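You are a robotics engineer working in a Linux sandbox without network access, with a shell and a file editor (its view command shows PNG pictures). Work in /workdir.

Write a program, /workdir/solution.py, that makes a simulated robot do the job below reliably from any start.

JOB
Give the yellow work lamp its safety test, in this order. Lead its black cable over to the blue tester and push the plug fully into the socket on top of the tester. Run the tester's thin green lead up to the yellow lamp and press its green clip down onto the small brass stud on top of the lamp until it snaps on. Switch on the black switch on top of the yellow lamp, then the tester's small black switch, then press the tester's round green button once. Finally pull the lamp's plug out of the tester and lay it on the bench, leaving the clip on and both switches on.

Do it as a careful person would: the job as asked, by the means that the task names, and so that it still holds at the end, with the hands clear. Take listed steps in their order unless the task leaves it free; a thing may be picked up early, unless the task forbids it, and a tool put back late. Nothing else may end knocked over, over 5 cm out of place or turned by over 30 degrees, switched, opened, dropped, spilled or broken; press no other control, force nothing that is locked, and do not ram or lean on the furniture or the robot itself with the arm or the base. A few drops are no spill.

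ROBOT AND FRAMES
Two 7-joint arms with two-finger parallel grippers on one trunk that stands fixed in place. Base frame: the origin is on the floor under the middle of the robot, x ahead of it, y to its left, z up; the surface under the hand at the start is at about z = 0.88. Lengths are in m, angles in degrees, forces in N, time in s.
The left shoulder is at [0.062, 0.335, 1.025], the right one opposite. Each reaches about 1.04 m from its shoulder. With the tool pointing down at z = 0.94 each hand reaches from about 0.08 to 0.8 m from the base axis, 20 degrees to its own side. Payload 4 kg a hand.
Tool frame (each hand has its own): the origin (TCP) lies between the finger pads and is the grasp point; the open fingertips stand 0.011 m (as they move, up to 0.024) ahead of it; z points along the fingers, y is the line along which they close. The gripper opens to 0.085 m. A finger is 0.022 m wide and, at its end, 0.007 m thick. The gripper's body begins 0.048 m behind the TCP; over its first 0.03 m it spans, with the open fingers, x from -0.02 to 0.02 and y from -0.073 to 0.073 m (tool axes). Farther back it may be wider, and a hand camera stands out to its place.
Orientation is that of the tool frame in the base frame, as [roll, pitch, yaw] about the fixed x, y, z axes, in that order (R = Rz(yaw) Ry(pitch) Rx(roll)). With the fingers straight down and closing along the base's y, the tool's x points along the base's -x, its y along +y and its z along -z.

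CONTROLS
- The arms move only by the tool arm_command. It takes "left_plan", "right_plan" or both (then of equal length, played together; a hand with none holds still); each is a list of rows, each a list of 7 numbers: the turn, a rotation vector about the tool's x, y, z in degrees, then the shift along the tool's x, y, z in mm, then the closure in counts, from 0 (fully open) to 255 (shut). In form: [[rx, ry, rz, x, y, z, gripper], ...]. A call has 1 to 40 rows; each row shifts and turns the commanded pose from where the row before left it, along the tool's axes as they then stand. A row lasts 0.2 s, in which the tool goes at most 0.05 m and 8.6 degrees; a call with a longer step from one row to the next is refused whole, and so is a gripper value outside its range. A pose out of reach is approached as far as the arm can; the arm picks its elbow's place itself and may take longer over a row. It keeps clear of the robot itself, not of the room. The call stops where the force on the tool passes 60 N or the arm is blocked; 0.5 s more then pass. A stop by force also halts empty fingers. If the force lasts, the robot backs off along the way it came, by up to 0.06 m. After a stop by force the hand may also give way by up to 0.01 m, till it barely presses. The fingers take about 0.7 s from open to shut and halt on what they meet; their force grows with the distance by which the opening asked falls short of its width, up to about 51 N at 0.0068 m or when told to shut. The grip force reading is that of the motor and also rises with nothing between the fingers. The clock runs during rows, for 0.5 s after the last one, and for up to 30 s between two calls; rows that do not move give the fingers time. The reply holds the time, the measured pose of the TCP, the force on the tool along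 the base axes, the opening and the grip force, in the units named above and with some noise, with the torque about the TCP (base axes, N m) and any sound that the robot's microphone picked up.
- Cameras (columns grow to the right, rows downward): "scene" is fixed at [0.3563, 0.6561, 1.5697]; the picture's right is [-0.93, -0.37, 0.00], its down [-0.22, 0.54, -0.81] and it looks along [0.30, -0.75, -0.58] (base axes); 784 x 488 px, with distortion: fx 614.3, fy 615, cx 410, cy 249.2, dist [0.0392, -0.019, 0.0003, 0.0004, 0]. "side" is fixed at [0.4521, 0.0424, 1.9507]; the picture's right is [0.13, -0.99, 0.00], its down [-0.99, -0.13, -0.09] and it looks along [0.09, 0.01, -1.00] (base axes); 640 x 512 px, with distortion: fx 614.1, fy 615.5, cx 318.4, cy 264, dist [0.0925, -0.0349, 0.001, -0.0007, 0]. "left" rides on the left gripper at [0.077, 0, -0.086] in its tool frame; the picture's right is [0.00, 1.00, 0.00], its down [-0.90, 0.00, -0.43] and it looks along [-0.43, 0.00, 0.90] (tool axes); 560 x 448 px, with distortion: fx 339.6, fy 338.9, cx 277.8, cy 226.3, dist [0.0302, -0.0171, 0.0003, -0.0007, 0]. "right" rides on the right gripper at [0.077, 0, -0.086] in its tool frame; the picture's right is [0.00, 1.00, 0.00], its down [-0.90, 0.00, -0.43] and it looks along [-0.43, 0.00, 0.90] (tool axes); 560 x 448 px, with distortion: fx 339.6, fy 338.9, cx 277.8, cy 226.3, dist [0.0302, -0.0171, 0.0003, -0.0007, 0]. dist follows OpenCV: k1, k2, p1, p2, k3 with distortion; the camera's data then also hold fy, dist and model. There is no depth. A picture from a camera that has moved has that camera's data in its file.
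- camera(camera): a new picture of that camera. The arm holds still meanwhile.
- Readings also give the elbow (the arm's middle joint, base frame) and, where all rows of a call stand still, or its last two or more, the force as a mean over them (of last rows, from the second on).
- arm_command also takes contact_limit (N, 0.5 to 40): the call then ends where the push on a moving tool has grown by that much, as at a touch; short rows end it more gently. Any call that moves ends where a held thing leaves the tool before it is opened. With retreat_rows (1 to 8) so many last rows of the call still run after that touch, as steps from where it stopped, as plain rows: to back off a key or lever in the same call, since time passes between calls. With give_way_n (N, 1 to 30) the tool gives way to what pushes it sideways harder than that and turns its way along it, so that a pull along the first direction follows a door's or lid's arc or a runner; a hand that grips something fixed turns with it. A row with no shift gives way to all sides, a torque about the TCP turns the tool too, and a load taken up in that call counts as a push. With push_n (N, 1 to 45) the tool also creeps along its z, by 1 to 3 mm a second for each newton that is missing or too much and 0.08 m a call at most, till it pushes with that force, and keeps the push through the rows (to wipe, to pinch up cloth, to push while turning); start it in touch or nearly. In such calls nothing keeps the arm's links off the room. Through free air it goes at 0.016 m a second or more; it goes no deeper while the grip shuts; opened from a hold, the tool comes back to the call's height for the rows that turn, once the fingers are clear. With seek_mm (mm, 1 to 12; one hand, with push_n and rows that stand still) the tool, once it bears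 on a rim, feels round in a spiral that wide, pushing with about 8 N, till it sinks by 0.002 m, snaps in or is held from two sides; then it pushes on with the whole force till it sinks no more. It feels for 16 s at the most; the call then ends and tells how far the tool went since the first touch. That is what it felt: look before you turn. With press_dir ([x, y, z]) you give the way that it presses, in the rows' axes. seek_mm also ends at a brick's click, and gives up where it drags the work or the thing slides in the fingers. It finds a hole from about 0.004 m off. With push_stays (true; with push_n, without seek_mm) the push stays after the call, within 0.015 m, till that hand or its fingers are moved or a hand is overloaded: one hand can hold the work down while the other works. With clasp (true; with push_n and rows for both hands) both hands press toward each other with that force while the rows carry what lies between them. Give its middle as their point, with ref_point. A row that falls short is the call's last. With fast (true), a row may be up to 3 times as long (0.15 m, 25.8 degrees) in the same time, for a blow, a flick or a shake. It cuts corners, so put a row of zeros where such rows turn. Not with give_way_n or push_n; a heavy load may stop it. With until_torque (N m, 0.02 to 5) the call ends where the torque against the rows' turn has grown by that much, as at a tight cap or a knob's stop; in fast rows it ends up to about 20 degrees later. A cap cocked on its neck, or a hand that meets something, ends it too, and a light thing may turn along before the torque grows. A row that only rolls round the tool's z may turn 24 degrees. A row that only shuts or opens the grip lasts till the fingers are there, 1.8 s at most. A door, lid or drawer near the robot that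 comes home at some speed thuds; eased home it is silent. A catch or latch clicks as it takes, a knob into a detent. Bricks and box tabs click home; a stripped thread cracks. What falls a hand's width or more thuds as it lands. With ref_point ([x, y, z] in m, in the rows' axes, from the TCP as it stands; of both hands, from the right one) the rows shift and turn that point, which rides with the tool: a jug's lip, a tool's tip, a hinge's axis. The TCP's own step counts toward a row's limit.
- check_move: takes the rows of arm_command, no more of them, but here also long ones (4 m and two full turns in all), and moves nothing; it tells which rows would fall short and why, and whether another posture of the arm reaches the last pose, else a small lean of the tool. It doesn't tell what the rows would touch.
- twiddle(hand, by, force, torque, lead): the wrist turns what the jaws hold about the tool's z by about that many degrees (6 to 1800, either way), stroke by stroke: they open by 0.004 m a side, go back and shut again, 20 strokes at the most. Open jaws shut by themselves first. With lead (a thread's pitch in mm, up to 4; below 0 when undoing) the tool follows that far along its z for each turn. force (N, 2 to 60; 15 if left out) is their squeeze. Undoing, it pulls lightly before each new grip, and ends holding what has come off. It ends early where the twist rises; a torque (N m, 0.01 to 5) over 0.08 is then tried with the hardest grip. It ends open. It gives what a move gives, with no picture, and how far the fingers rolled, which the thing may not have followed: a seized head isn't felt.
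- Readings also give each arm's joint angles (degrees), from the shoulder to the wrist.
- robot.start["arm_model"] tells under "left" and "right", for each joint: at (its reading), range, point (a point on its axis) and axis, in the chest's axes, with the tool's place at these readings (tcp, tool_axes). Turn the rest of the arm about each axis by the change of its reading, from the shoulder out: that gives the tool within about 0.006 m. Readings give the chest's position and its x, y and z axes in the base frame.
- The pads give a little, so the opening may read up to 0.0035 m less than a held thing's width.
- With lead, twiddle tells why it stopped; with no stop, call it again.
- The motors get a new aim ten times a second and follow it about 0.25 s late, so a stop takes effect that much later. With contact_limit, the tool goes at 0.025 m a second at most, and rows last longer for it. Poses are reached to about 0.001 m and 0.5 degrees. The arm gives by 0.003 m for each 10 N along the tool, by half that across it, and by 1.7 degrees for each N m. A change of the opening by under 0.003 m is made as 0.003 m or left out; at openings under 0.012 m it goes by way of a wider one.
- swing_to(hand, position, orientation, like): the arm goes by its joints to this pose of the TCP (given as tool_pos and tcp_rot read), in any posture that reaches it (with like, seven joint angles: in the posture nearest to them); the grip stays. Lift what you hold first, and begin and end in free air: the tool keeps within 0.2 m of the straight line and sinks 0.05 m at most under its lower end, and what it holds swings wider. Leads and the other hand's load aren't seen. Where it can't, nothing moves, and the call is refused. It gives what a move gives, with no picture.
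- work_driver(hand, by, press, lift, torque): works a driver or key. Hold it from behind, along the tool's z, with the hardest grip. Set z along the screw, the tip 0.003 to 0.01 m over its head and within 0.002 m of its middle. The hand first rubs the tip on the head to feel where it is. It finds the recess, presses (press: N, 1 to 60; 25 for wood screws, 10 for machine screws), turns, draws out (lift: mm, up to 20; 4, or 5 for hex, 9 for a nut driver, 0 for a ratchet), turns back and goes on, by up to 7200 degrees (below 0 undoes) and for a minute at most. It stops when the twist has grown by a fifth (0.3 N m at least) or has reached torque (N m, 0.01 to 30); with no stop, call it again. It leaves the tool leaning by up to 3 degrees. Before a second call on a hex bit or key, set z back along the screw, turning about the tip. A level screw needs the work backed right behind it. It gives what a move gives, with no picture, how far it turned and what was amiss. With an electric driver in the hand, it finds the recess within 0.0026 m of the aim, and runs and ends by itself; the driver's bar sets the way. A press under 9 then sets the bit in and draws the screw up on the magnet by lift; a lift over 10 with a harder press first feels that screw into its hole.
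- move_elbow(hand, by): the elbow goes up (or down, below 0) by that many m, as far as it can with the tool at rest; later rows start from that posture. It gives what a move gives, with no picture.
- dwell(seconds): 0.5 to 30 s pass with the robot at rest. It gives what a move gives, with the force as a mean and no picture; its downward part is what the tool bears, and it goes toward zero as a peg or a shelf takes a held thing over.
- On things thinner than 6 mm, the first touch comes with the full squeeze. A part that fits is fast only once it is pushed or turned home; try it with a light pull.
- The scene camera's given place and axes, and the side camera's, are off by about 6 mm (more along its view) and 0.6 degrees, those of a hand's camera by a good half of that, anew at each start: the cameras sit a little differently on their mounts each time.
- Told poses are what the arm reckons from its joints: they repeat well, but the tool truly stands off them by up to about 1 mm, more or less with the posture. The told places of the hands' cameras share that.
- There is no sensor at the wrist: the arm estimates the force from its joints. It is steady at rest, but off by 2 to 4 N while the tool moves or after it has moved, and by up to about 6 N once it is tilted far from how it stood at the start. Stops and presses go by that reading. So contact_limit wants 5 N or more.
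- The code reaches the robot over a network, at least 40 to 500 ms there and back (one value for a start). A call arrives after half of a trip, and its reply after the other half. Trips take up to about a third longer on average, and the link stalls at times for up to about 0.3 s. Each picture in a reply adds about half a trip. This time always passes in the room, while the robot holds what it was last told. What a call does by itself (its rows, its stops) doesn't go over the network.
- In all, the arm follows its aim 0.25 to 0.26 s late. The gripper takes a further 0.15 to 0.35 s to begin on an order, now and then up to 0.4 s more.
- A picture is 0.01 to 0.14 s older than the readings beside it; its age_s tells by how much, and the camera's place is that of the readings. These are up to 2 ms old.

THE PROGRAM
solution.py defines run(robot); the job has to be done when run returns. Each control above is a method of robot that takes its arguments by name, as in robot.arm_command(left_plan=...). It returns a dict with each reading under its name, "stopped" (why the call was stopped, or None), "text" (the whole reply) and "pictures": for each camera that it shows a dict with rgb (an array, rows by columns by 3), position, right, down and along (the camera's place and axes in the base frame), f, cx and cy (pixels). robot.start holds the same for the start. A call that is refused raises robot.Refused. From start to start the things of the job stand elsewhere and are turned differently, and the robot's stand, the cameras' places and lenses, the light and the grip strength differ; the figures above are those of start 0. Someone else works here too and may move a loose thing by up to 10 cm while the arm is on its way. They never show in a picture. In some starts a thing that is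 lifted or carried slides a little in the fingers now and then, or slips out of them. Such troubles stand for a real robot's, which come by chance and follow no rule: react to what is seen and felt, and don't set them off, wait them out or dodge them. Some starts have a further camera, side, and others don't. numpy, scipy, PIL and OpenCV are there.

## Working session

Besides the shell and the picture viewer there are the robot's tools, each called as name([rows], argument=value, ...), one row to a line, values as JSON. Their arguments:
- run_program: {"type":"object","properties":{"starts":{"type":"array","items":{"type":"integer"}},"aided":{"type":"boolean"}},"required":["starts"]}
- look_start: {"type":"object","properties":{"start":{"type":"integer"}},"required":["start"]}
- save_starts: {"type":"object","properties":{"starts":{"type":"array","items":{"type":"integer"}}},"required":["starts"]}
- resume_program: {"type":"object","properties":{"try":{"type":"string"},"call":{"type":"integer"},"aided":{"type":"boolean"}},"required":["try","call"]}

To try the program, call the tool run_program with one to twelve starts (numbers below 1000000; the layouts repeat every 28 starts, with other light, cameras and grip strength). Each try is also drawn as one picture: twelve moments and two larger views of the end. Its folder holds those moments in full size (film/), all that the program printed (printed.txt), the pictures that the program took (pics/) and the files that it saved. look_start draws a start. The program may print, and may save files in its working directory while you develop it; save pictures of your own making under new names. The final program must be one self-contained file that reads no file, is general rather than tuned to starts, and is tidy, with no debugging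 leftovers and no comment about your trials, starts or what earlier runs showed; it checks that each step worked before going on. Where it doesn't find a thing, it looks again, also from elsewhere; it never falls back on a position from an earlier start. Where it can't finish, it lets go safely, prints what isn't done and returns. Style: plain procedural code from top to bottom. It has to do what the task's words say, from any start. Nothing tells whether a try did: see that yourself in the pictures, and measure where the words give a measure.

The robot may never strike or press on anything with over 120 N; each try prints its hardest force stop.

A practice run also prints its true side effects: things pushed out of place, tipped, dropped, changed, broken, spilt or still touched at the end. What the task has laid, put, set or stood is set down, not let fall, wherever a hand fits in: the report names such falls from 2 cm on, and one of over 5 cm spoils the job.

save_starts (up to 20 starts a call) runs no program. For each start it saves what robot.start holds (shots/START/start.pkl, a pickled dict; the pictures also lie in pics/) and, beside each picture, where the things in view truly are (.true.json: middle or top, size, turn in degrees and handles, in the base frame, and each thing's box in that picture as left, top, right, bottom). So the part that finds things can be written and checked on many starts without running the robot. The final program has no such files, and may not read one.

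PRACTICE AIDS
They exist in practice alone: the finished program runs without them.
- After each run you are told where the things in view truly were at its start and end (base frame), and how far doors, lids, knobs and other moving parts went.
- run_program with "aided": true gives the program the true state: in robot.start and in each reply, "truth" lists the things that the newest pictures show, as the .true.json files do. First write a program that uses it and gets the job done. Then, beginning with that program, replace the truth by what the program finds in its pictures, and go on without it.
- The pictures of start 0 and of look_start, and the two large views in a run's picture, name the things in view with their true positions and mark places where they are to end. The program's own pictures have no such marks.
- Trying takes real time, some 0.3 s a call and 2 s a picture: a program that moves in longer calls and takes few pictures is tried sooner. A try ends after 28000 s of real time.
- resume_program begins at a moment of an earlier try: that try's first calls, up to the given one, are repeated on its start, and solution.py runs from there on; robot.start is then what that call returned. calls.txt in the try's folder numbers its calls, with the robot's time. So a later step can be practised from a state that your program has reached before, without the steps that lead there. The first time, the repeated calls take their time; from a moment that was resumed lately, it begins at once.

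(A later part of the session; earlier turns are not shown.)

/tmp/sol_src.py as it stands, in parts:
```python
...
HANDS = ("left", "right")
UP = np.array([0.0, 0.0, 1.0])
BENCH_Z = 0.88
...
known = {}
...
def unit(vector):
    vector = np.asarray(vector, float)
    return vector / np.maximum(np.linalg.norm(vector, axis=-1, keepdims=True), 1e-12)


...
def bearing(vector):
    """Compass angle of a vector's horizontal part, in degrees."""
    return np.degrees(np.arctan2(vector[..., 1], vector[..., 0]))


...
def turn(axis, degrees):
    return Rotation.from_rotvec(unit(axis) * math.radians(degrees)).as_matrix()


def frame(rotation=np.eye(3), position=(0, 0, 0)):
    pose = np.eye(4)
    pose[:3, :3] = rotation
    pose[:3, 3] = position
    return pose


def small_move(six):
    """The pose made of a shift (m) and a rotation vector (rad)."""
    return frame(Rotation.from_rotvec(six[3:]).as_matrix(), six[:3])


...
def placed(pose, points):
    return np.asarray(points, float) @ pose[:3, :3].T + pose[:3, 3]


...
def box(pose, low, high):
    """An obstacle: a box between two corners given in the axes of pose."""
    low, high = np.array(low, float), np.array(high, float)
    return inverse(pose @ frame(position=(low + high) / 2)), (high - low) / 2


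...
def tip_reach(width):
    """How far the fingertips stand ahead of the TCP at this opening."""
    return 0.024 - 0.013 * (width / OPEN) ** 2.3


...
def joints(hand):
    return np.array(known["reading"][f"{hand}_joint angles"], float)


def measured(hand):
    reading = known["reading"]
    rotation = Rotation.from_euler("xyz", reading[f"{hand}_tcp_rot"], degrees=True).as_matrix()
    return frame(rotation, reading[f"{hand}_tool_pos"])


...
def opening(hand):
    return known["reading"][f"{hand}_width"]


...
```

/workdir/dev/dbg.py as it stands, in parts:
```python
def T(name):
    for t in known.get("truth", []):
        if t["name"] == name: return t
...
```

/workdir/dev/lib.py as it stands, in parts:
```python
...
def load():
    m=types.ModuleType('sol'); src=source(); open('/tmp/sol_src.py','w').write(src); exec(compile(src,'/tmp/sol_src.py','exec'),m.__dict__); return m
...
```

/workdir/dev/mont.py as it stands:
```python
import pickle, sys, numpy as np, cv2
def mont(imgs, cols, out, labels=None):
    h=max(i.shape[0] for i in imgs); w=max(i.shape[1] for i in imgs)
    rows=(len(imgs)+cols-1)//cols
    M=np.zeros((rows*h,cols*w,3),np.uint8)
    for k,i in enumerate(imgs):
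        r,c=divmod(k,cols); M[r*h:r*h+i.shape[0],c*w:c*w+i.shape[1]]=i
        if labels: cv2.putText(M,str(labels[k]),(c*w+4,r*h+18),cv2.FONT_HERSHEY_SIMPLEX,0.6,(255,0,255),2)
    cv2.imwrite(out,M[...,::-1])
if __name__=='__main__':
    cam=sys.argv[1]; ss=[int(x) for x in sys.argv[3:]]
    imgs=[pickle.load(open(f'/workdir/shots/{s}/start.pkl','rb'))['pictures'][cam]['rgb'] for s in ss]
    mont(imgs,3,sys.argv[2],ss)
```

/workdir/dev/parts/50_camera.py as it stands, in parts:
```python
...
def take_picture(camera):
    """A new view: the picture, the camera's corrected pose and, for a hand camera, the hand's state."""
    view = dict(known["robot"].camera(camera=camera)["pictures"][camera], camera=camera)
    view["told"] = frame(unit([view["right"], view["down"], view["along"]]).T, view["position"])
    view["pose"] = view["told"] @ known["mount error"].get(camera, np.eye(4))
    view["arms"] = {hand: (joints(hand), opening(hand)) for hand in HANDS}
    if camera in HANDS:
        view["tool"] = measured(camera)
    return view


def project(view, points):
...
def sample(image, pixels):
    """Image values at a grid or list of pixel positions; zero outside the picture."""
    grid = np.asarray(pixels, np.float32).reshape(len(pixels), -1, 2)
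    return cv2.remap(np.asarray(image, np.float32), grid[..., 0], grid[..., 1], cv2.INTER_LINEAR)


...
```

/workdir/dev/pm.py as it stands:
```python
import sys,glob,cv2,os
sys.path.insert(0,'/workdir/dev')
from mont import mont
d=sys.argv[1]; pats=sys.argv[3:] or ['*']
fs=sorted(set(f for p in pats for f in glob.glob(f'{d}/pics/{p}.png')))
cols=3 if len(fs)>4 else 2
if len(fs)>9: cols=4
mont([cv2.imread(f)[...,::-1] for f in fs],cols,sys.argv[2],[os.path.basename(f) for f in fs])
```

```bash
cd /workdir; cat > dev/parts/55_vision.py <<'E'


# ---------------------------------------------------------------- finding shapes in pictures

def tone(view, colour):
    """How much each pixel has this colour, with 0.5 as the borderline; the bench serves as the white balance."""
    if colour not in view:
        red, green, blue = np.moveaxis(view["rgb"] * known["gain"][view["camera"]], -1, 0)
        most, least = np.maximum.reduce([red, green, blue]), np.minimum.reduce([red, green, blue])
        excess = {"black": lambda: (128 - 2 * most + least) / 110,
                  "yellow": lambda: ((np.minimum(red, green) - blue) / (green + 20) - 0.41) / 0.35,
                  "green": lambda: ((green - np.maximum(red, blue)) / (green + 20) - 0.13) / 0.42,
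                  "blue": lambda: ((blue - red) / (blue + 20) - 0.25) / 0.45,
                  "red": lambda: ((red - np.maximum(green, blue)) / (red + 20) - 0.42) / 0.2}
        view[colour] = np.clip(0.5 + excess[colour](), -0.3, 1.1).astype(np.float32)
    return view[colour]


def in_picture(view, pixels, border=2):
    height, width = view["rgb"].shape[:2]
    return ((pixels > border) & (pixels < np.array([width, height]) - 1 - border)).all(axis=-1)


def grid(xs, ys, height):
    return np.stack(np.broadcast_arrays(xs[:, None], ys[None], height), axis=-1)


def balance(view):
    """Sets a camera's colour gains from a view that is mostly bench."""
    pixels = project(view, grid(np.arange(0.4, 0.86, 0.01), np.arange(-0.4, 0.45, 0.01), BENCH_Z))
    colours = sample(view["rgb"], pixels)[in_picture(view, pixels)]
    wood = colours[(colours[:, 0] > np.maximum(colours[:, 1], 90)) & (colours[:, 1] > 0.9 * colours[:, 2])]
    gain = np.array([205, 170, 145]) / np.median(wood, axis=0) if len(wood) > 50 else np.full(3, 1.15)
    known["gain"][view["camera"]] = gain.astype(np.float32)


def finger_boxes(tool, width):
    tip, half = tip_reach(width), width / 2
    return [box(tool @ frame(turn(UP, side)), low, high) for side in (0, 180) for low, high in (
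        ((-0.0125, half - 0.0012, tip - 0.04), (0.0125, half + 0.009, tip + 0.0015)),
        ((-0.02, half - 0.001, -0.06), (0.02, half + 0.035, tip - 0.034)))]


def hidden(origin, points, boxes):
    """Which points cannot be seen from origin for these boxes."""
    covered = np.zeros(np.shape(points)[:-1], bool)
    for to_box, half in boxes:
        start = placed(to_box, origin)
        step = placed(to_box, points) - start + 1e-12
        low, high = (-half - start) / step, (half - start) / step
        enter, leave = np.minimum(low, high).max(axis=-1), np.maximum(low, high).min(axis=-1)
        covered |= (enter < leave) & (enter < 1) & (leave > 0)
    return covered


def likely_places(views, colour, heights, size, count=1):
    """Level poses where a patch of this colour and size (length, width) stands out in most views, the best first."""
    cell = min(0.005, size[1] / 6)
    xs, ys = np.arange(0.27, 1.02, cell), np.arange(-0.55, 0.66, cell)
    rim = np.arange(-size[0] / 2 - 0.025, size[0] / 2 + 0.025, cell)
    rim = grid(rim - rim.mean(), rim - rim.mean(), 0.0)
    found = []
    for height in heights:
        points, shown, seen = grid(xs, ys, height), 0.0, 0.0
        for view in views:
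            pixels = project(view, points)
            visible = in_picture(view, pixels)
            if "tool" in view:
                visible &= (pixels[..., 1] < view["cy"] + 55) | (np.abs(pixels[..., 0] - view["cx"]) < 100)
            shown = shown + visible * np.clip(2 * sample(tone(view, colour), pixels)[..., ] - 0.5, 0, 1)
            seen = seen + visible
        share = (shown / np.maximum(seen, min(3, len(views)))).astype(np.float32) ** 2
        for yaw in range(0, 180, 10) if size[0] > size[1] else [0]:
            beyond = (np.abs(rim @ turn(UP, yaw))[..., :2] - np.array(size) / 2).max(axis=-1)
            inner, outer = beyond < -0.002, (beyond > 0.008) & (beyond < 0.022)
            score = cv2.filter2D(share, -1, inner / inner.sum() - outer / outer.sum())
            for _ in range(count):
                best = np.unravel_index(np.argmax(score), score.shape)
                found.append((score[best], frame(turn(UP, yaw), points[best])))
                score[np.linalg.norm(points - points[best], axis=-1) < 0.04] = 0
    places = []
    for score, pose in sorted(found, key=lambda entry: -entry[0]):
        if score > 0.12 and all(np.linalg.norm(pose[:2, 3] - other[:2, 3]) > 0.03 for other in places):
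            places.append(pose)
    return places[:count]


def rounded_box(half, radius, middle=(0, 0, 0)):
    round_off = unit([step for step in itertools.product(range(4), repeat=3) if sum(step) == 3])
    return np.vstack([(np.array(half) - radius + radius * round_off) * signs
                      for signs in itertools.product((-1, 1), repeat=3)]) + middle


def rod(axis, *rings):
    """Corners of a turned body: each ring is its middle and its radius."""
    across = unit(np.cross(axis, [0.6, 0.48, 0.64]))
    spokes = np.array([turn(axis, degrees) @ across for degrees in range(0, 360, 15)])
    return np.vstack([middle + radius * spokes for middle, radius in rings])


def outline(view, parts, pose, spacing):
    """Points on the visible silhouette of a thing made of convex parts (in its own frame), and their normals."""
    hulls = []
    for part in parts:
        flat = project(view, placed(pose, part))
        order = cv2.convexHull(flat.astype(np.float32), returnPoints=False)[:, 0]
        order = np.r_[order, order[0]]
        hulls.append((part[order], flat[order], unit(np.diff(flat[order], axis=0))[:, ::-1] * [1, -1]))
    points, normals = [], []
    for hull in hulls:
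        corners, flat, outward = hull
        run_up = np.r_[0, np.cumsum(np.linalg.norm(np.diff(flat, axis=0), axis=1))]
        at = np.arange(0, run_up[-1], max(spacing, run_up[-1] / 250))
        spots = np.stack([np.interp(at, run_up, column) for column in corners.T], axis=-1)
        pixels = project(view, placed(pose, spots))
        free = in_picture(view, pixels, 5)
        for other in hulls:
            if other is not hull:
                free &= ((pixels[:, None] - other[1][:-1]) * other[2]).sum(axis=-1).max(axis=1) > 1.5
        points.append(spots[free])
        normals.append(outward[np.searchsorted(run_up, at, "right") - 1][free])
    points, normals = np.vstack(points), np.vstack(normals)
    visible = ~hidden(view["pose"][:3, 3], placed(pose, points), view["screens"])
    return points[visible], normals[visible]


def edges_near(view, colour, pixels, normals, reach):
    """How far out along each normal the colour ends (px), and whether it ends within reach at all."""
    steps = np.arange(-reach - 2, reach + 2.1, 0.5)
    profile = sample(tone(view, colour), pixels[:, None] + steps[:, None] * normals[:, None])
    fall = profile[:, :-6] - profile[:, 6:]
    proper = (profile[:, :-6] > 0.5) & (profile[:, 6:] < 0.5) & (fall > 0.25)
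    merit = (proper * fall / (1 + (steps[3:-3] / reach) ** 2))[:, 1:-1]
    rows, best = np.arange(len(pixels)), np.argmax(merit, axis=1) + 1
    before, peak, after = fall[rows, best - 1], fall[rows, best], fall[rows, best + 1]
    fine = np.clip(0.5 * (after - before) / np.maximum(2 * peak - before - after, 1e-3), -1.5, 1.5)
    return steps[best + 3] + 0.5 * fine, merit.max(axis=1) > 0


def fit(views, shape, pose, leeway, reaches=(12, 8, 5, 3, 2)):
    """Moves a shape till its silhouette lies on the edges of its colour; gives the pose and the share that does.

    leeway is how far the pose may be off, as a shift (m) and a turn (degrees) in the shape's own axes.
    """
    colour, parts, floor = shape
    scale, first, guess, share = np.array(leeway) * np.r_[np.ones(3), np.radians(np.ones(3))], pose, np.zeros(6), 0.0
    for reach in reaches:
        slopes, gaps, total = [], [], 0
        nudged = np.array([first @ small_move(scale * (guess + step)) for step in 1e-3 * np.eye(6)])
        for view in views:
            points, normals = outline(view, parts, pose, 2.0)
            points, normals = points[points[:, 2] > floor], normals[points[:, 2] > floor]
            if len(points):
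                pixels = project(view, placed(pose, points))
                gap, found = edges_near(view, colour, pixels, normals, reach)
                moved = project(view, points @ nudged[:, :3, :3].transpose(0, 2, 1) + nudged[:, None, :3, 3])
                slopes.append((1e3 * (moved - pixels) * normals).sum(axis=-1).T[found])
                gaps.append(gap[found])
                total += len(points)
        if sum(map(len, gaps)) < 15:
            return pose, 0.0
        slopes, gaps, change = np.vstack(slopes), np.concatenate(gaps), np.zeros(6)
        for _ in range(4):
            weighted = slopes.T * 0.3 / (1 + ((gaps - slopes @ change) / (0.35 * reach)) ** 2)
            change = np.linalg.solve(weighted @ slopes + np.eye(6), weighted @ gaps - guess)
        guess = guess + change
        pose = first @ small_move(scale * guess)
        share = np.exp(-0.5 * ((gaps - slopes @ change) / 1.1) ** 2).sum() / max(total, 40)
    return pose, share
E
python3 - <<'E'
import re
p='/workdir/dev/parts/50_camera.py'; s=open(p).read()
s=s.replace('''    view["arms"] = {hand: (joints(hand), opening(hand)) for hand in HANDS}
    if camera in HANDS:
        view["tool"] = measured(camera)
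''','''    view["screens"] = [screen for hand in HANDS for screen in finger_boxes(measured(hand), opening(hand))]
    if camera in HANDS:
        view["tool"] = measured(camera)
    if camera not in known["gain"]:
        balance(view)
''')
open(p,'w').write(s)
p='/workdir/dev/parts/55_vision.py'; s=open(p).read()
s=s.replace('pixels)[..., ] - 0.5','pixels) - 0.5'); open(p,'w').write(s)
E
cat > /tmp/t2.py <<'E'
import sys,pickle,numpy as np,cv2,itertools,time
np.set_printoptions(suppress=True,precision=2,linewidth=200)
sys.path.insert(0,'/workdir/dev'); import lib
from mont import mont
m=lib.load(); m.known['gain']={}
D=pickle.load(open('/workdir/runs/008_start0/views.pkl','rb'))
for k,vs in D.items():
    if k in('truth','model'): continue
    for v in vs:
        v['screens']=m.finger_boxes(v['tool'],0.0853) if 'tool' in v else []
        if v['camera'] not in m.known['gain']: m.balance(v)
def draw(views,shape,pose,out,half=70,z=4,cols=4):
    ims=[]
    for v in views:
        c=np.round(m.project(v,pose[:3,3][None])[0]).astype(int)
        im=cv2.warpAffine(v['rgb'],np.array([[z,0,z*(half-c[0])],[0,z,z*(half-c[1])]],float),(2*half*z,2*half*z),flags=cv2.INTER_CUBIC)
        im=(255*(im/255.)**0.7).astype(np.uint8)
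        P,N=m.outline(v,shape[1],pose,3.0); P=P[P[:,2]>shape[2]]
        for q in m.project(v,m.placed(pose,P)): cv2.circle(im,tuple(np.round((q-c+half)*z).astype(int).tolist()),1,(255,0,255),-1)
        ims.append(im)
    mont(ims,cols,out)
E
cat > /tmp/t1.py <<'E'
exec(open('/tmp/t2.py').read())
sv=D['fixed']+D['left cal']+D['right cal']
for name,col,hs,size in (('tester','blue',[0.94],(0.26,0.16)),('lamp','yellow',[1.045],(0.116,0.048)),('red','red',[1.045],(0.116,0.048)),('plug','black',[0.9,0.912],(0.036,0.036)),('clip','green',[0.9],(0.022,0.022))):
    t=time.time(); r=m.likely_places(sv,col,hs,size,3); print(name,[(np.round(p[:3,3],3).tolist(),round(float(m.bearing(p[:3,0])))) for p in r],round(time.time()-t,2))
def plug(p): return ('black',[m.rounded_box(p[:3],p[3]),m.rod([0,1,0],((0,-0.019,p[4]),p[5]),((0,-p[6],p[4]),p[5]))],-1)
V=D['left plug']+D['right plug']
p=np.array([0.018,0.02,0.0145,0.005,0,0.005,0.03])
pose=m.frame(m.turn(m.UP,174)@m.turn([1,0,0],15),(0.871,0.069,0.91))
t=time.time(); pose,sh=m.fit(V,plug(p),pose,(.01,.01,.01,20,20,20)); print(time.time()-t,sh)
for it in range(3):
  for k in range(6):
    best=(sh,p,pose)
    for d in (-0.001,-0.0004,0.0004,0.001):
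        q=p.copy(); q[k]+=d
        po,s=m.fit(V,plug(q),pose,(.01,.01,.01,20,20,20),(3,2))
        if s>best[0]: best=(s,q,po)
    sh,p,pose=best
  print(sh,p*1000,pose[:3,3]*1000,m.Rotation.from_matrix(pose[:3,:3]).as_euler('xyz',degrees=True))
draw(V,plug(p),pose,'/tmp/v/a.png',half=65)
E
python3 /tmp/t1.py
```

```text
tester [([0.6, -0.12, 0.94], 90), ([0.6, -0.08, 0.94], 90), ([0.6, -0.04, 0.94], 90)] 0.15
lamp [([0.61, 0.25, 1.045], 10), ([0.65, 0.255, 1.045], 10), ([0.57, 0.245, 1.045], 10)] 0.17
red [([0.65, 0.42, 1.045], 90), ([0.65, 0.38, 1.045], 90), ([0.675, 0.4, 1.045], 20)] 0.17
plug [([0.875, 0.075, 0.912], 0), ([0.565, 0.21, 0.912], 0), ([0.555, 0.27, 0.9], 0)] 0.1
clip [([0.523, 0.125, 0.9], 0), ([0.56, 0.018, 0.9], 0), ([0.582, -0.084, 0.9], 0)] 0.1
0.06979918479919434 0.5248398470004421
0.6761591577845312 [17.6 19.  13.5  5.4  1.   5.4 30. ] [871.22  70.55 910.01] [ 14.82  -0.02 173.51]
0.7140327925412869 [17.6 19.4 13.1  5.4  1.   5.4 30. ] [871.4   70.69 909.73] [ 14.59  -0.56 173.58]
0.7140327925412869 [17.6 19.4 13.1  5.4  1.   5.4 30. ] [871.4   70.69 909.73] [ 14.59  -0.56 173.58]
```

View /tmp/v/a.png

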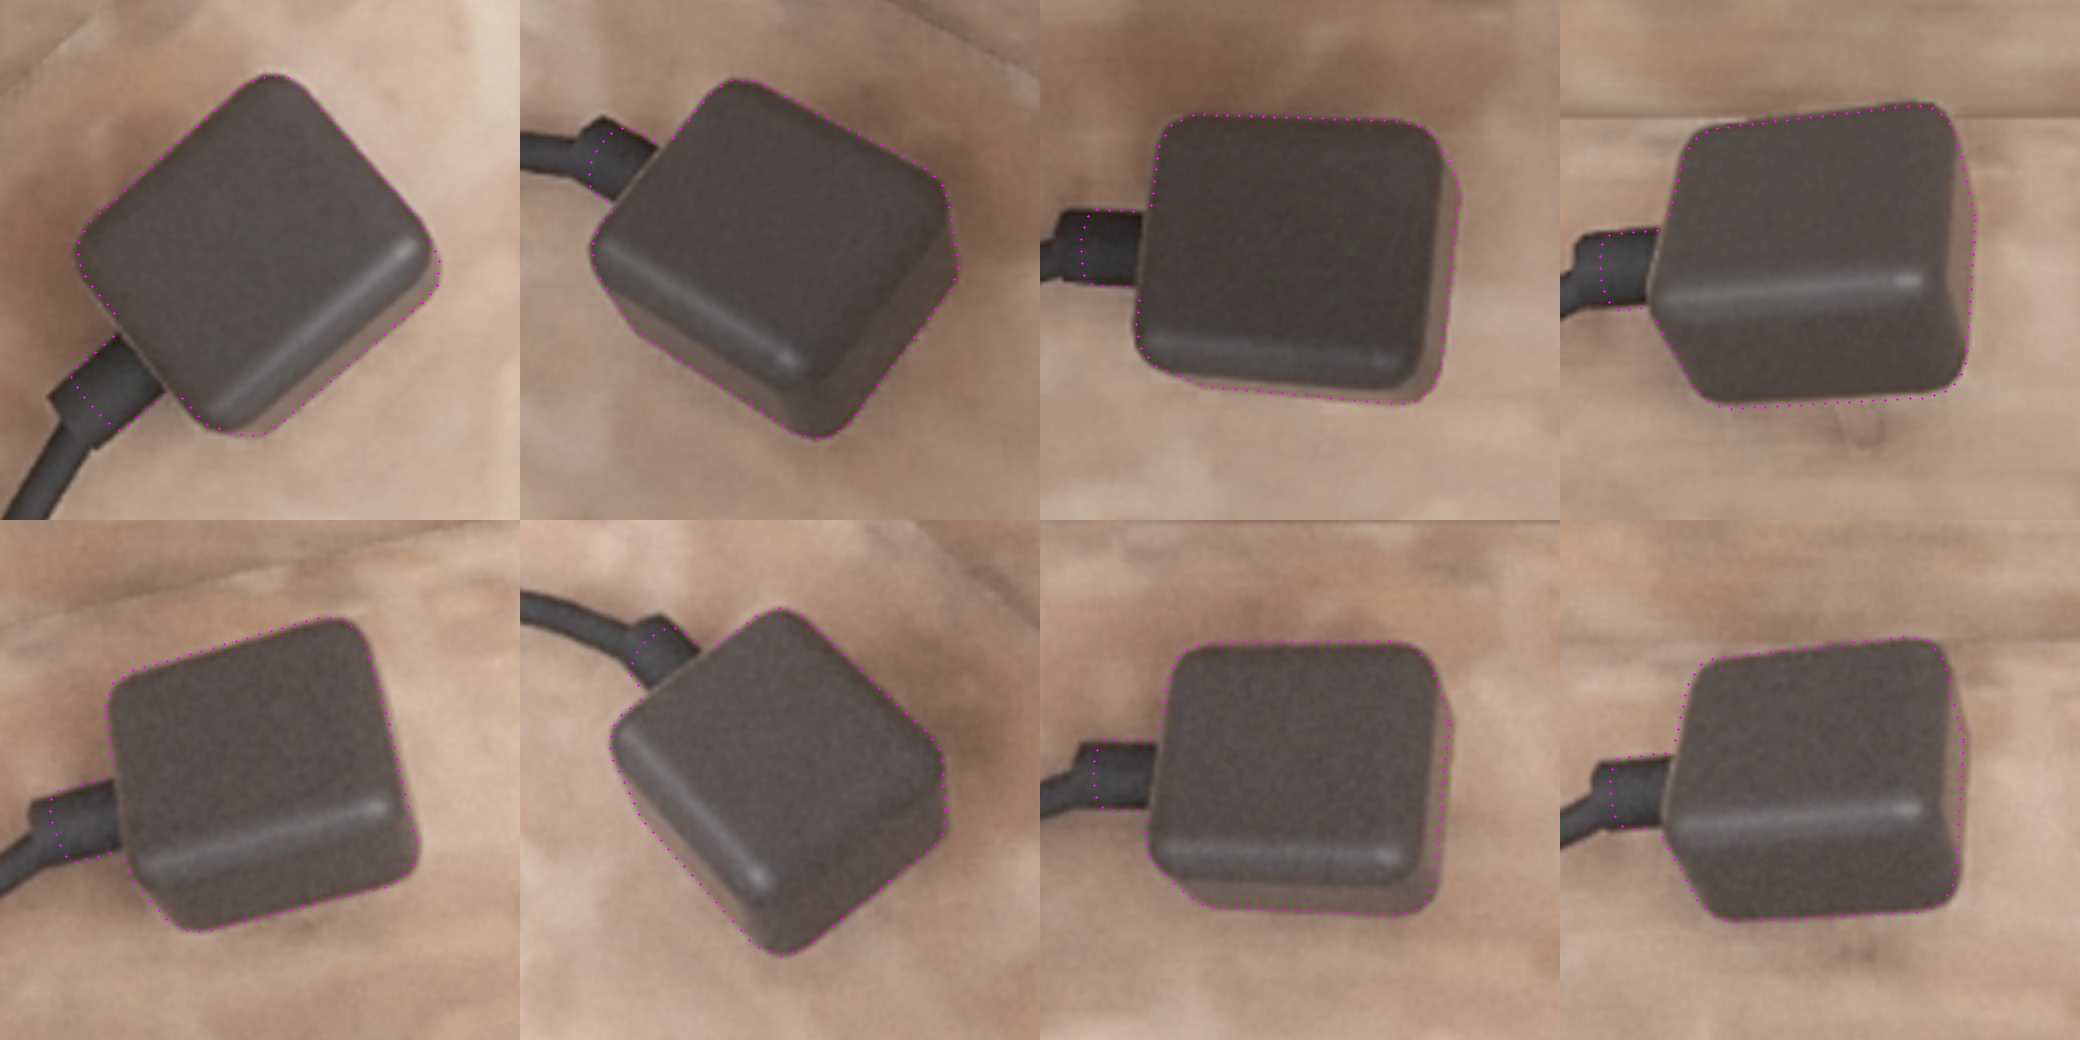

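```bash
cd /workdir; sed -i 's/excess\[colour\](), -0.3, 1.1)/excess[colour](), -1.0, 1.1)/; s/(profile\[:, :-6\] > 0.5) \& (profile\[:, 6:\] < 0.5) \& (fall > 0.25)/(profile[:, :-6] > 0.25) \& (profile[:, 6:] < 0.5) \& (fall > 0.25)/' dev/parts/55_vision.py
cat > /tmp/t1.py <<'E'
exec(open('/tmp/t2.py').read())
def tune(V,mk,p,pose,lee,ks):
    pose,sh=m.fit(V,mk(p),pose,lee)
    for it in range(4):
      for k in ks:
        best=(sh,p,pose)
        for d in (-0.001,-0.0003,0.0003,0.001):
            q=p.copy(); q[k]+=d
            po,s=m.fit(V,mk(q),pose,lee,(3,2))
            if s>best[0]: best=(s,q,po)
        sh,p,pose=best
    print(round(sh,3),p*1000,pose[:3,3]*1000,m.Rotation.from_matrix(pose[:3,:3]).as_euler('xyz',degrees=True))
    return p,pose
def plug(p): return ('black',[m.rounded_box(p[:3],p[3]),m.rod([0,1,0],((0,-0.019,p[4]),p[5]),((0,-p[6],p[4]),p[5]))],-1)
V=D['left plug']+D['right plug']; L=(.01,.01,.01,20,20,20)
p,pose=tune(V,plug,np.array([0.018,0.02,0.014,0.005,0,0.005,0.033]),m.frame(m.turn(m.UP,174)@m.turn([1,0,0],15),(0.871,0.069,0.91)),L,range(7))
for sub in ((0,1),(0,2),(1,3),(2,),(4,5),(5,6),(6,7),(4,5,6)):
    po,s=m.fit([V[i] for i in sub],plug(p),pose@m.small_move(np.array([.003,-.002,.002,.1,-.1,.1])),L); print(sub,round(s,2),po[:3,3]*1000,m.Rotation.from_matrix(po[:3,:3]).as_euler('xyz',degrees=True))
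def clip(p): return ('green',[m.rod(m.UP,((0,0,-p[0]),p[1]),((0,0,0.017-p[3]),p[2]),((0,0,0.017),p[2]-p[3])),m.rod([0,1,0],((0,-0.01,-p[4]),p[5]),((0,-p[6],-p[4]),p[5]))],-1)
V=D['left clip']+D['left lamp'][:2]+D['left cal'][2:]
p,pose=tune(V,clip,np.array([0.014,0.012,0.010,0.001,0.009,0.004,0.024]),m.frame(m.turn(m.UP,-90),(0.52,0.12,0.897)),(.01,.01,.0001,1,1,20),range(7))
draw(V[:4],clip(p),pose,'/tmp/v/a.png',half=50,z=4)
def lamp(p): return ('yellow',[m.rounded_box((p[0],p[1],0.03),p[2],(0,0,p[3]-0.03))],0.16)
V=D['left lamp']+D['left cal'][:2]
p,pose=tune(V,lamp,np.array([0.06,0.024,0.008,0.17]),m.frame(m.turn(m.UP,10.6),(0.613,0.248,0.88)),(.01,.01,.0001,.1,.1,10),range(4))
top=pose@m.frame(position=(0,0,.17))
sh=lamp(p); draw(V[:4],(sh[0],[sh[1][0]-[0,0,.17]],-0.01),top,'/tmp/v/b.png',half=125,z=2)
a,b=cv2.imread('/tmp/v/a.png'),cv2.imread('/tmp/v/b.png'); cv2.imwrite('/tmp/v/a.png',np.vstack([cv2.resize(a,(2000,500)),b]))
E
python3 /tmp/t1.py
```

```text
0.814 [17.  19.3 13.7  5.   1.3  5.3 34. ] [871.2   70.6  910.11] [ 15.23  -3.66 172.76]
(0, 1) 0.85 [871.2   70.74 910.07] [ 14.4   -4.11 172.99]
(0, 2) 0.77 [871.5   70.88 911.2 ] [ 15.65   2.93 174.9 ]
(1, 3) 0.83 [870.98  70.77 910.73] [ 15.18  -4.49 172.74]
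(2,) 0.84 [871.46  70.77 911.92] [ 15.2    3.77 174.99]
(4, 5) 0.88 [871.41  70.37 909.55] [ 14.85  -2.58 173.12]
(5, 6) 0.85 [871.14  70.26 910.12] [ 14.32  -3.27 173.18]
(6, 7) 0.85 [871.04  70.14 909.98] [ 15.27  -4.41 172.45]
(4, 5, 6) 0.87 [871.21  70.28 909.8 ] [ 14.47  -3.07 173.21]
0.888 [12.  11.3 10.   2.6 10.3  4.  20. ] [520.42 119.82 896.82] [  1.    -0.01 -89.92]Traceback (most recent call last):
  File "/tmp/t1.py", line 25, in <module>
    p,pose=tune(V,lamp,np.array([0.06,0.024,0.008,0.17]),m.frame(m.turn(m.UP,10.6),(0.613,0.248,0.88)),(.01,.01,.0001,.1,.1,10),range(4))
           ~~~~^^^^^^^^^^^^^^^^^^^^^^^^^^^^^^^^^^^^^^^^^^^^^^^^^^^^^^^^^^^^^^^^^^^^^^^^^^^^^^^^^^^^^^^^^^^^^^^^^^^^^^^^^^^^^^^^^^^^^^^^^^
  File "/tmp/t1.py", line 3, in tune
    pose,sh=m.fit(V,mk(p),pose,lee)
            ~~~~~^^^^^^^^^^^^^^^^^^
  File "/tmp/sol_src.py", line 701, in fit
    points, normals = outline(view, parts, pose, 2.0)
                      ~~~~~~~^^^^^^^^^^^^^^^^^^^^^^^^
  File "/tmp/sol_src.py", line 671, in outline
    normals.append(outward[np.searchsorted(run_up, at, "right") - 1][free])
                   ~~~~~~~^^^^^^^^^^^^^^^^^^^^^^^^^^^^^^^^^^^^^^^^^^
IndexError: index 17 is out of bounds for axis 0 with size 17
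```

View /tmp/v/a.png

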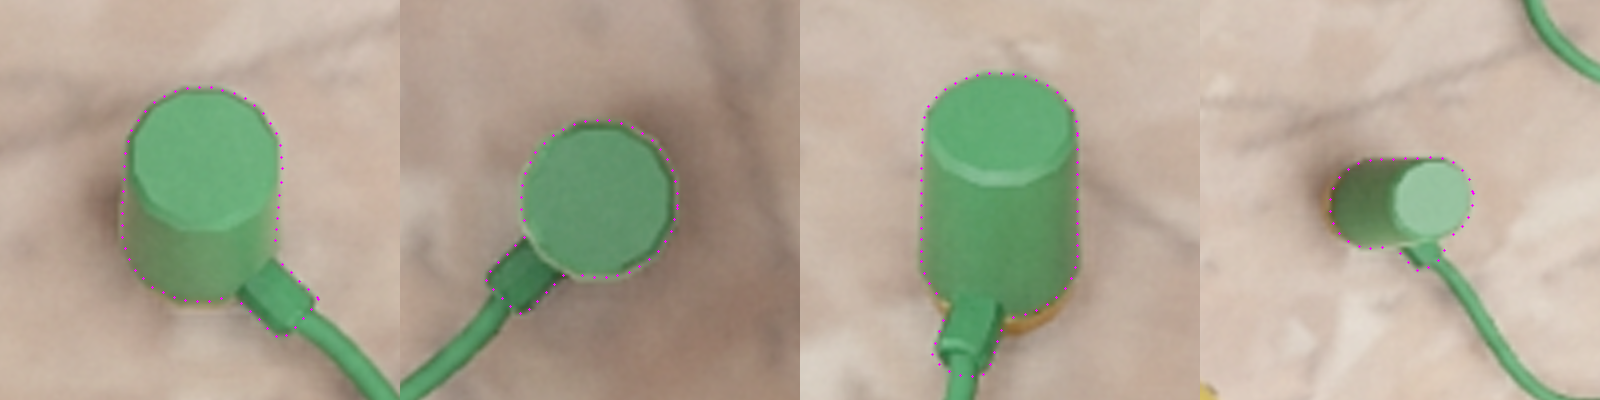

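```bash
cd /workdir; sed -i 's/at = np.arange(0, run_up\[-1\], max/at = np.arange(0, run_up[-1] - 1e-6, max/' dev/parts/55_vision.py
cat >> /tmp/t2.py <<'E'
def tune(V,mk,p,pose,lee,ks):
    pose,sh=m.fit(V,mk(p),pose,lee)
    for it in range(5):
      for k in ks:
        best=(sh,p,pose)
        for d in (-0.001,-0.0003,0.0003,0.001):
            q=p.copy(); q[k]+=d
            po,s=m.fit(V,mk(q),pose,lee,(3,2,2))
            if s>best[0]: best=(s,q,po)
        sh,p,pose=best
    print(round(sh,3),p*1000,pose[:3,3]*1000,m.Rotation.from_matrix(pose[:3,:3]).as_euler('xyz',degrees=True))
    return p,pose
E
cat > /tmp/t1.py <<'E'
exec(open('/tmp/t2.py').read())
def plug(p):
    b=m.rounded_box(p[:3],p[3]); b[:,:2]-=np.sign(b[:,:2])*(b[:,2:]/p[2])*p[7:9]
    return ('black',[b,m.rod([0,1,0],((0,-0.019,p[4]),p[5]),((0,-p[6],p[4]),p[5]))],-1)
V=D['left plug']+D['right plug']; L=(.01,.01,.01,20,20,20)
for t in (0.001,-0.001):
  p,pose=tune(V,plug,np.array([0.017,0.019,0.014,0.005,0,0.005,0.034,t,t]),m.frame(m.turn(m.UP,174)@m.turn([1,0,0],15),(0.871,0.069,0.91)),L,range(9))
  for sub in ((0,1),(0,2),(1,3),(2,),(4,5),(5,6),(6,7),(4,5,6)):
    po,s=m.fit([V[i] for i in sub],plug(p),pose@m.small_move(np.array([.003,-.002,.002,.1,-.1,.1])),L); print(sub,round(s,2),po[:3,3]*1000,m.Rotation.from_matrix(po[:3,:3]).as_euler('xyz',degrees=True))
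  if t>0: draw(V,plug(p),pose,'/tmp/v/a.png',half=62)
def lamp(p): return ('yellow',[m.rounded_box((p[0],p[1],0.03),p[2],(0,0,p[3]-0.03))],0.16)
V=D['left lamp']+D['left cal'][:2]
p,pose=tune(V,lamp,np.array([0.06,0.024,0.008,0.17]),m.frame(m.turn(m.UP,10.6),(0.613,0.248,0.88)),(.01,.01,.0001,.1,.1,10),range(4))
top=pose@m.frame(position=(0,0,.17))
sh=lamp(p); draw(V[:4],(sh[0],[sh[1][0]-[0,0,.17]],-0.01),top,'/tmp/v/b.png',half=124,z=2)
a,b=cv2.imread('/tmp/v/a.png'),cv2.imread('/tmp/v/b.png'); cv2.imwrite('/tmp/v/a.png',np.vstack([a,b]))
E
python3 /tmp/t1.py
```

```text
0.795 [16.7 19.3 14.   5.   0.   5.3 34.6  0.7  0. ] [871.68  70.57 910.26] [ 14.6   -5.87 172.39]
(0, 1) 0.83 [871.72  70.76 910.22] [ 14.3   -6.17 172.62]
(0, 2) 0.75 [871.99  70.77 910.83] [ 14.97  -0.81 174.14]
(1, 3) 0.81 [871.45  70.7  910.9 ] [ 14.25  -6.31 172.5 ]
(2,) 0.8 [872.18  70.68 910.81] [ 14.84   0.08 174.44]
(4, 5) 0.84 [871.87  70.33 909.79] [ 14.32  -5.61 172.59]
(5, 6) 0.81 [871.66  70.24 910.19] [ 13.57  -5.74 172.94]
(6, 7) 0.84 [871.54  70.04 910.08] [ 13.89  -6.45 172.44]
(4, 5, 6) 0.85 [871.68  70.24 910.04] [ 13.91  -6.08 172.7 ]
0.819 [17.  19.3 13.4  4.7  1.3  5.3 34.  -0.4  0. ] [871.    70.58 909.97] [ 14.97  -3.32 172.56]
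(0, 1) 0.86 [870.92  70.79 910.06] [ 14.48  -4.01 172.63]
(0, 2) 0.8 [871.32  70.8  910.75] [ 15.6    2.79 174.34]
(1, 3) 0.85 [870.69  70.81 910.82] [ 15.28  -4.5  172.33]
(2,) 0.87 [871.37  70.76 911.12] [ 15.19   3.32 174.4 ]
(4, 5) 0.88 [871.19  70.34 909.47] [ 14.43  -2.5  173.02]
(5, 6) 0.85 [871.01  70.3  909.83] [ 14.06  -2.87 172.99]
(6, 7) 0.86 [870.77  70.15 909.96] [ 15.11  -3.99 172.21]
(4, 5, 6) 0.87 [871.02  70.28 909.66] [ 14.3   -2.85 172.99]
0.913 [ 60.   25.    8.3 169.7] [613.98 248.2  880.1 ] [-0.04 -0.21 10.67]
```

View /tmp/v/a.png

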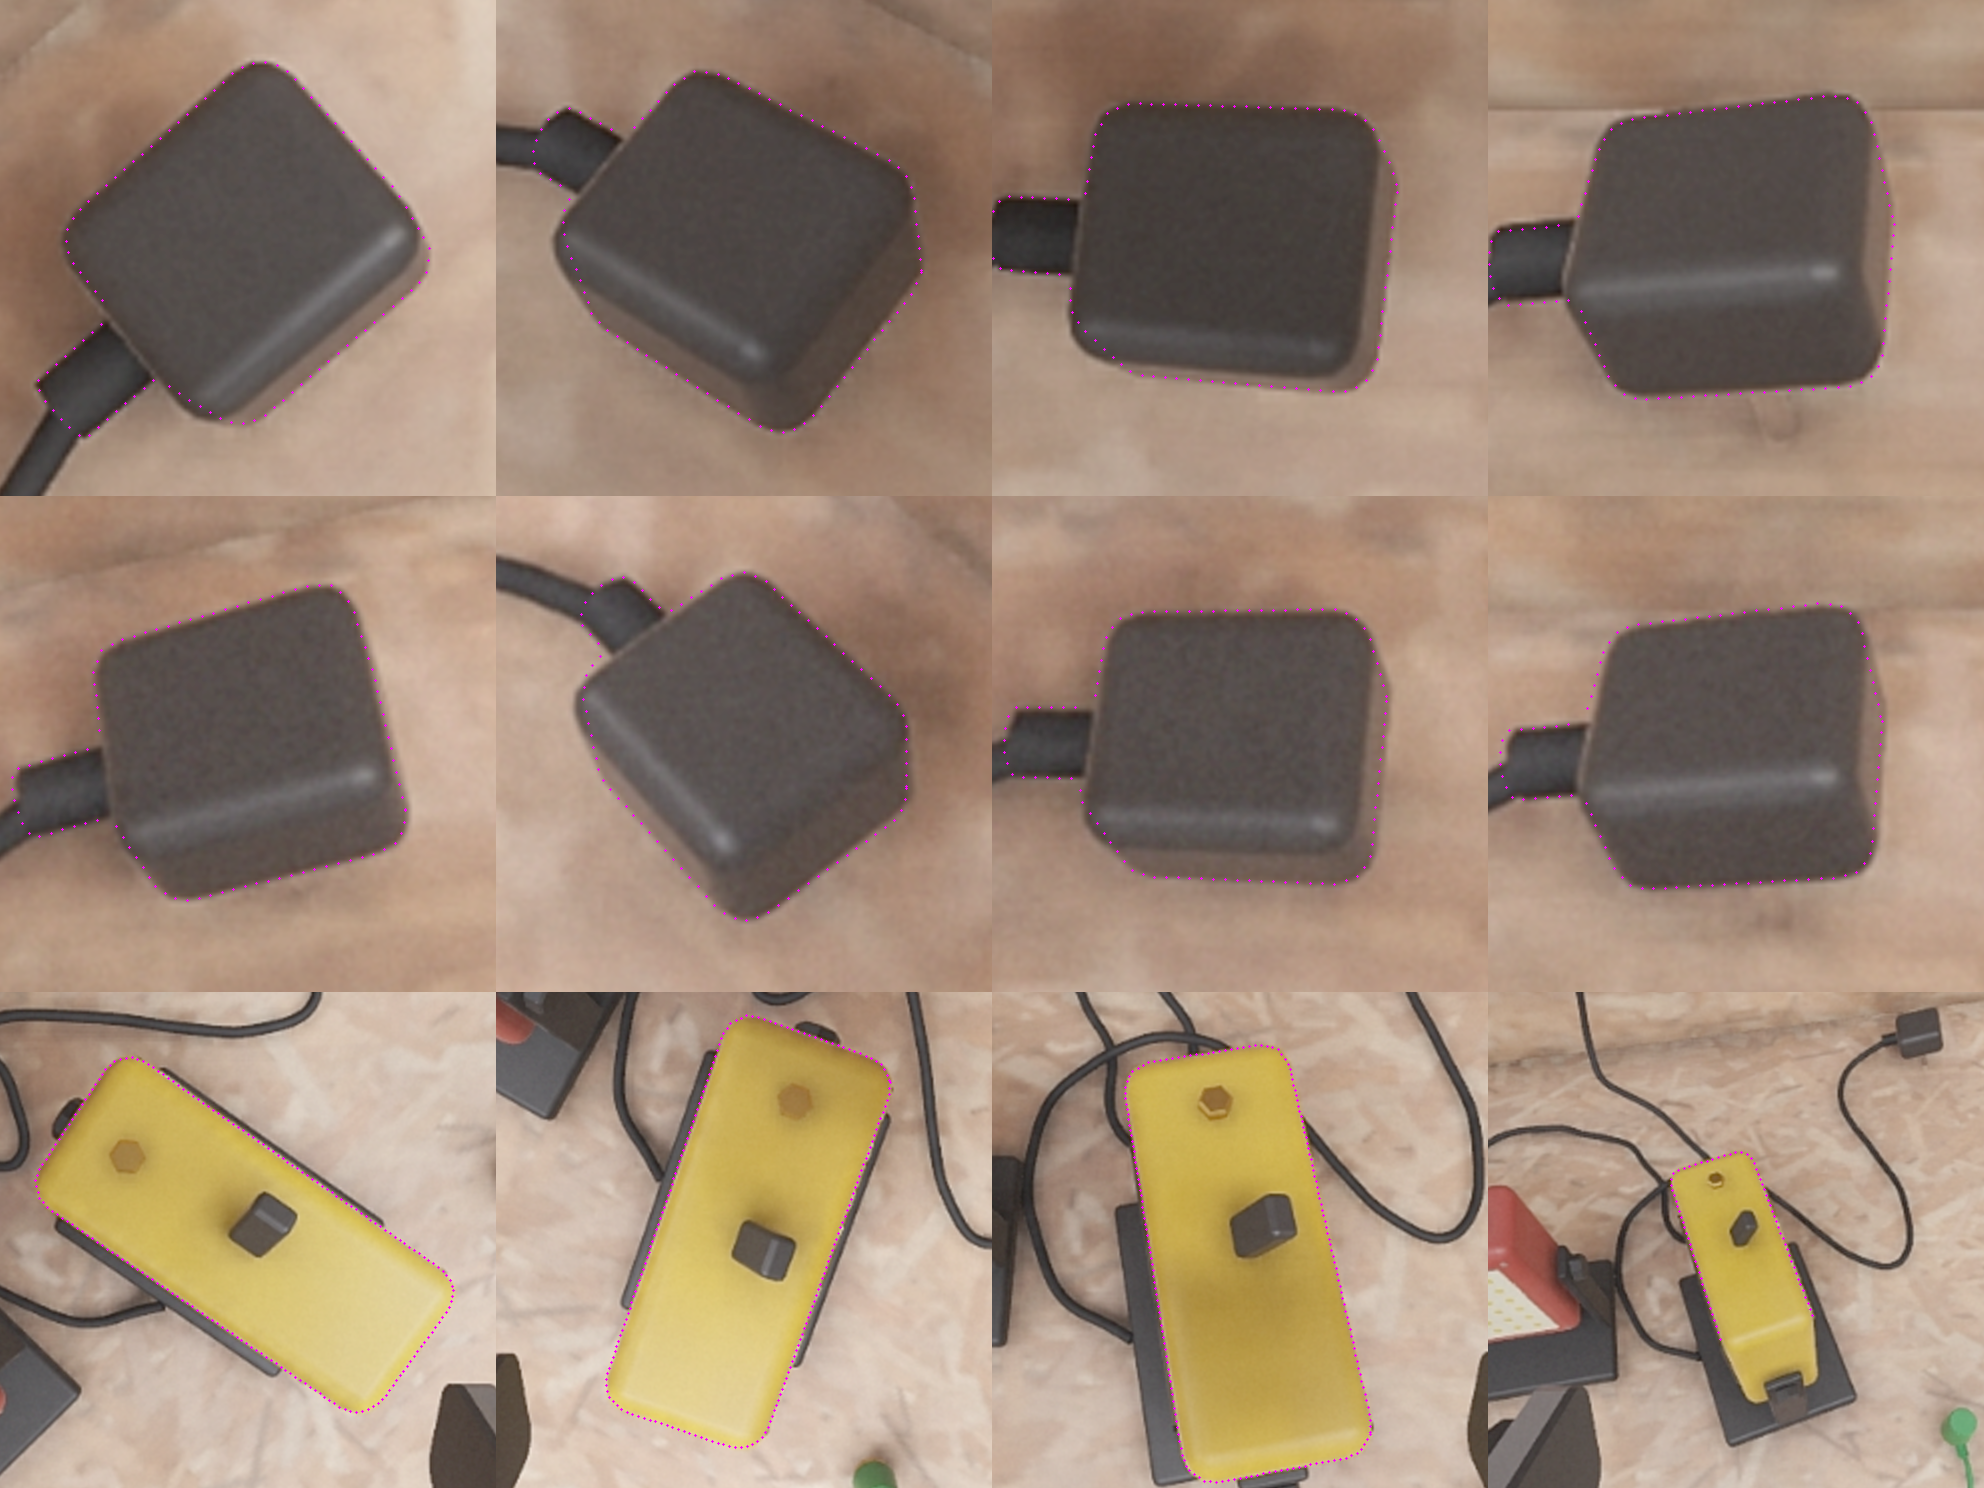

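```bash
cd /workdir; cat > /tmp/t1.py <<'E'
exec(open('/tmp/t2.py').read())
from scipy.optimize import minimize
def plug(p):
    b=m.rounded_box(p[:3],p[3]); b[:,:2]-=np.sign(b[:,:2])*(b[:,2:]/p[2])*p[7:9]
    return ('black',[b,m.rod([0,1,0],((0,-0.019,p[4]),p[5]),((0,-p[6],p[4]),p[5]))],-1)
V=D['left plug']+D['right plug']; L=(.01,.01,.01,20,20,20)
P0=m.frame(m.turn(m.UP,173.6)@m.turn([1,0,0],15),(0.8713,0.0706,0.910))
for p0 in ([18,20,14,6,0,5.3,34,0,0],[18,20,14,8,0,5.3,34,0,0]):
  f=lambda p:-m.fit(V,plug(p/1000),P0,(.01,.01,.01,20,0.01,20),(4,2))[1]
  r=minimize(f,p0,method='Nelder-Mead',options=dict(maxfev=350,initial_simplex=np.vstack([p0,p0+np.eye(9)*-0.7]))); p=r.x/1000; print(r.fun,r.x)
  pose=m.fit(V,plug(p),P0,(.01,.01,.01,20,0.01,20))[0]
  for sub in (range(8),(0,1),(0,2),(1,3),(2,),(4,5),(5,6),(6,7),(4,5,6)):
    po,s=m.fit([V[i] for i in sub],plug(p),pose@m.small_move(np.array([.003,-.002,.002,.1,-.1,.1])),L); print(sub,round(s,2),po[:3,3]*1000,m.Rotation.from_matrix(po[:3,:3]).as_euler('xyz',degrees=True))
draw(V,plug(p),pose,'/tmp/v/a.png',half=62)
E
python3 /tmp/t1.py
```

```text
-0.827612907468327 [17.71 19.6  13.32  5.84  1.1   5.46 33.93 -0.09  0.08]
range(0, 8) 0.82 [871.27  70.66 909.92] [ 14.98  -0.37 173.46]
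(0, 1) 0.88 [871.19  70.82 910.  ] [ 14.83  -0.32 173.41]
(0, 2) 0.86 [871.19  70.97 910.8 ] [ 15.66   1.76 173.85]
(1, 3) 0.85 [871.01  70.82 910.74] [ 15.36  -1.34 173.05]
(2,) 0.88 [871.16  70.92 911.16] [ 15.39   2.05 173.84]
(4, 5) 0.89 [871.49  70.49 909.35] [ 14.42  -0.27 173.77]
(5, 6) 0.87 [871.22  70.41 909.93] [ 14.58  -0.84 173.41]
(6, 7) 0.87 [871.06  70.2  909.94] [ 14.89  -1.4  173.32]
(4, 5, 6) 0.88 [871.32  70.4  909.55] [ 14.36  -0.82 173.64]
-0.8223013951613686 [17.77 19.81 13.51  6.22  1.19  5.41 34.29  0.3  -0.01]
range(0, 8) 0.82 [871.51  70.72 909.89] [ 15.62  -0.77 173.53]
(0, 1) 0.88 [871.44  70.85 909.91] [ 15.68  -1.07 173.32]
(0, 2) 0.87 [871.49  70.93 910.39] [ 15.82   0.8  173.88]
(1, 3) 0.84 [871.13  70.83 910.85] [ 15.98  -1.13 173.11]
(2,) 0.89 [871.42  70.9  910.59] [ 15.1    0.56 173.95]
(4, 5) 0.87 [871.78  70.55 909.19] [ 14.91  -0.45 173.88]
(5, 6) 0.87 [871.49  70.5  909.69] [ 15.43  -0.94 173.51]
(6, 7) 0.85 [871.32  70.24 909.93] [ 15.47  -1.27 173.42]
(4, 5, 6) 0.87 [871.59  70.44 909.42] [ 14.55  -1.01 173.9 ]
```

```bash
cd /workdir; cat > /tmp/t1.py <<'E'
exec(open('/tmp/t2.py').read())
def tester(p): return ('blue',[m.rounded_box((p[0],p[1],0.03),p[2],(0,p[3],p[4]-0.03))],0.045)
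V=D['right tester']+D['right cal']+D['left cal'][:2]
p,pose=tune(V,tester,np.array([0.08,0.13,0.01,0.07,0.06]),m.frame(position=(0.6,-0.195,0.88)),(.00001,.00001,.00001,.01,.01,.01),range(5))
for V in (D['right cal'],D['left cal'][:2],D['right cal']+D['left cal']):
    po,s=m.fit(V,tester(p),pose@m.small_move(np.array([.005,-.005,0,0,0,.03])),(.01,.01,.0002,.1,.1,5)); print(s,po[:3,3]*1000,m.bearing(po[:3,0]))
def tog(p): return ('black',[m.rounded_box((p[0],p[1],p[2]/2),p[3],(0,0,p[2]/2))],-1)
L=m.frame(m.turn(m.UP,10.67),(0.61398,0.2482,1.051))
for piv,V in ((L,D['left lamp']),(m.frame(m.turn(m.UP,-90),(0.57,-0.035,0.941)),D['right tester'])):
  p,pose=tune(V,tog,np.array([0.006,0.004,0.02,0.0015]),piv@m.frame(m.turn([1,0,0],30)),(.001,.001,.0002,1,1,1),range(4))
  for v in V: print([round(m.fit([v],tog(p),piv@m.frame(m.turn([1,0,0],a)),(.001,.001,.001,2,2,2),(4,2))[1],2) for a in (30,-30)])
draw(V,tog(p),pose,'/tmp/v/a.png',half=40)
E
python3 /tmp/t1.py; python3 dev/pm.py runs/009_start0 /tmp/v/b.png '01[3-9]_left' '02[0-2]_left' '1[56]?_right'
```

```text
0.638 [ 83.6 132.    9.6  67.8  60.4] [ 599.99 -195.03  880.02] [ 0.04 -0.01  0.01]
0.6839286410018972 [ 599.69 -195.91  879.82] -0.016256677981239667
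0.8094863054704617 [ 600.62 -193.76  880.02] -0.022941999220306757
0.6847056986888633 [ 599.86 -195.81  879.78] -0.05363837523813395
0.946 [ 5.7  3.7 19.7  1.5] [ 613.42  247.78 1050.55] [28.49  0.28 10.43]
[np.float64(0.95), 0.0]
[np.float64(0.95), 0.0]
[np.float64(0.97), 0.0]
0.985 [ 5.7  3.7 20.6  1.8] [570.42 -35.7  941.18] [ 29.24   0.53 -89.69]
[np.float64(0.8), 0.0]
[np.float64(0.86), 0.0]
[np.float64(0.89), 0.0]
```

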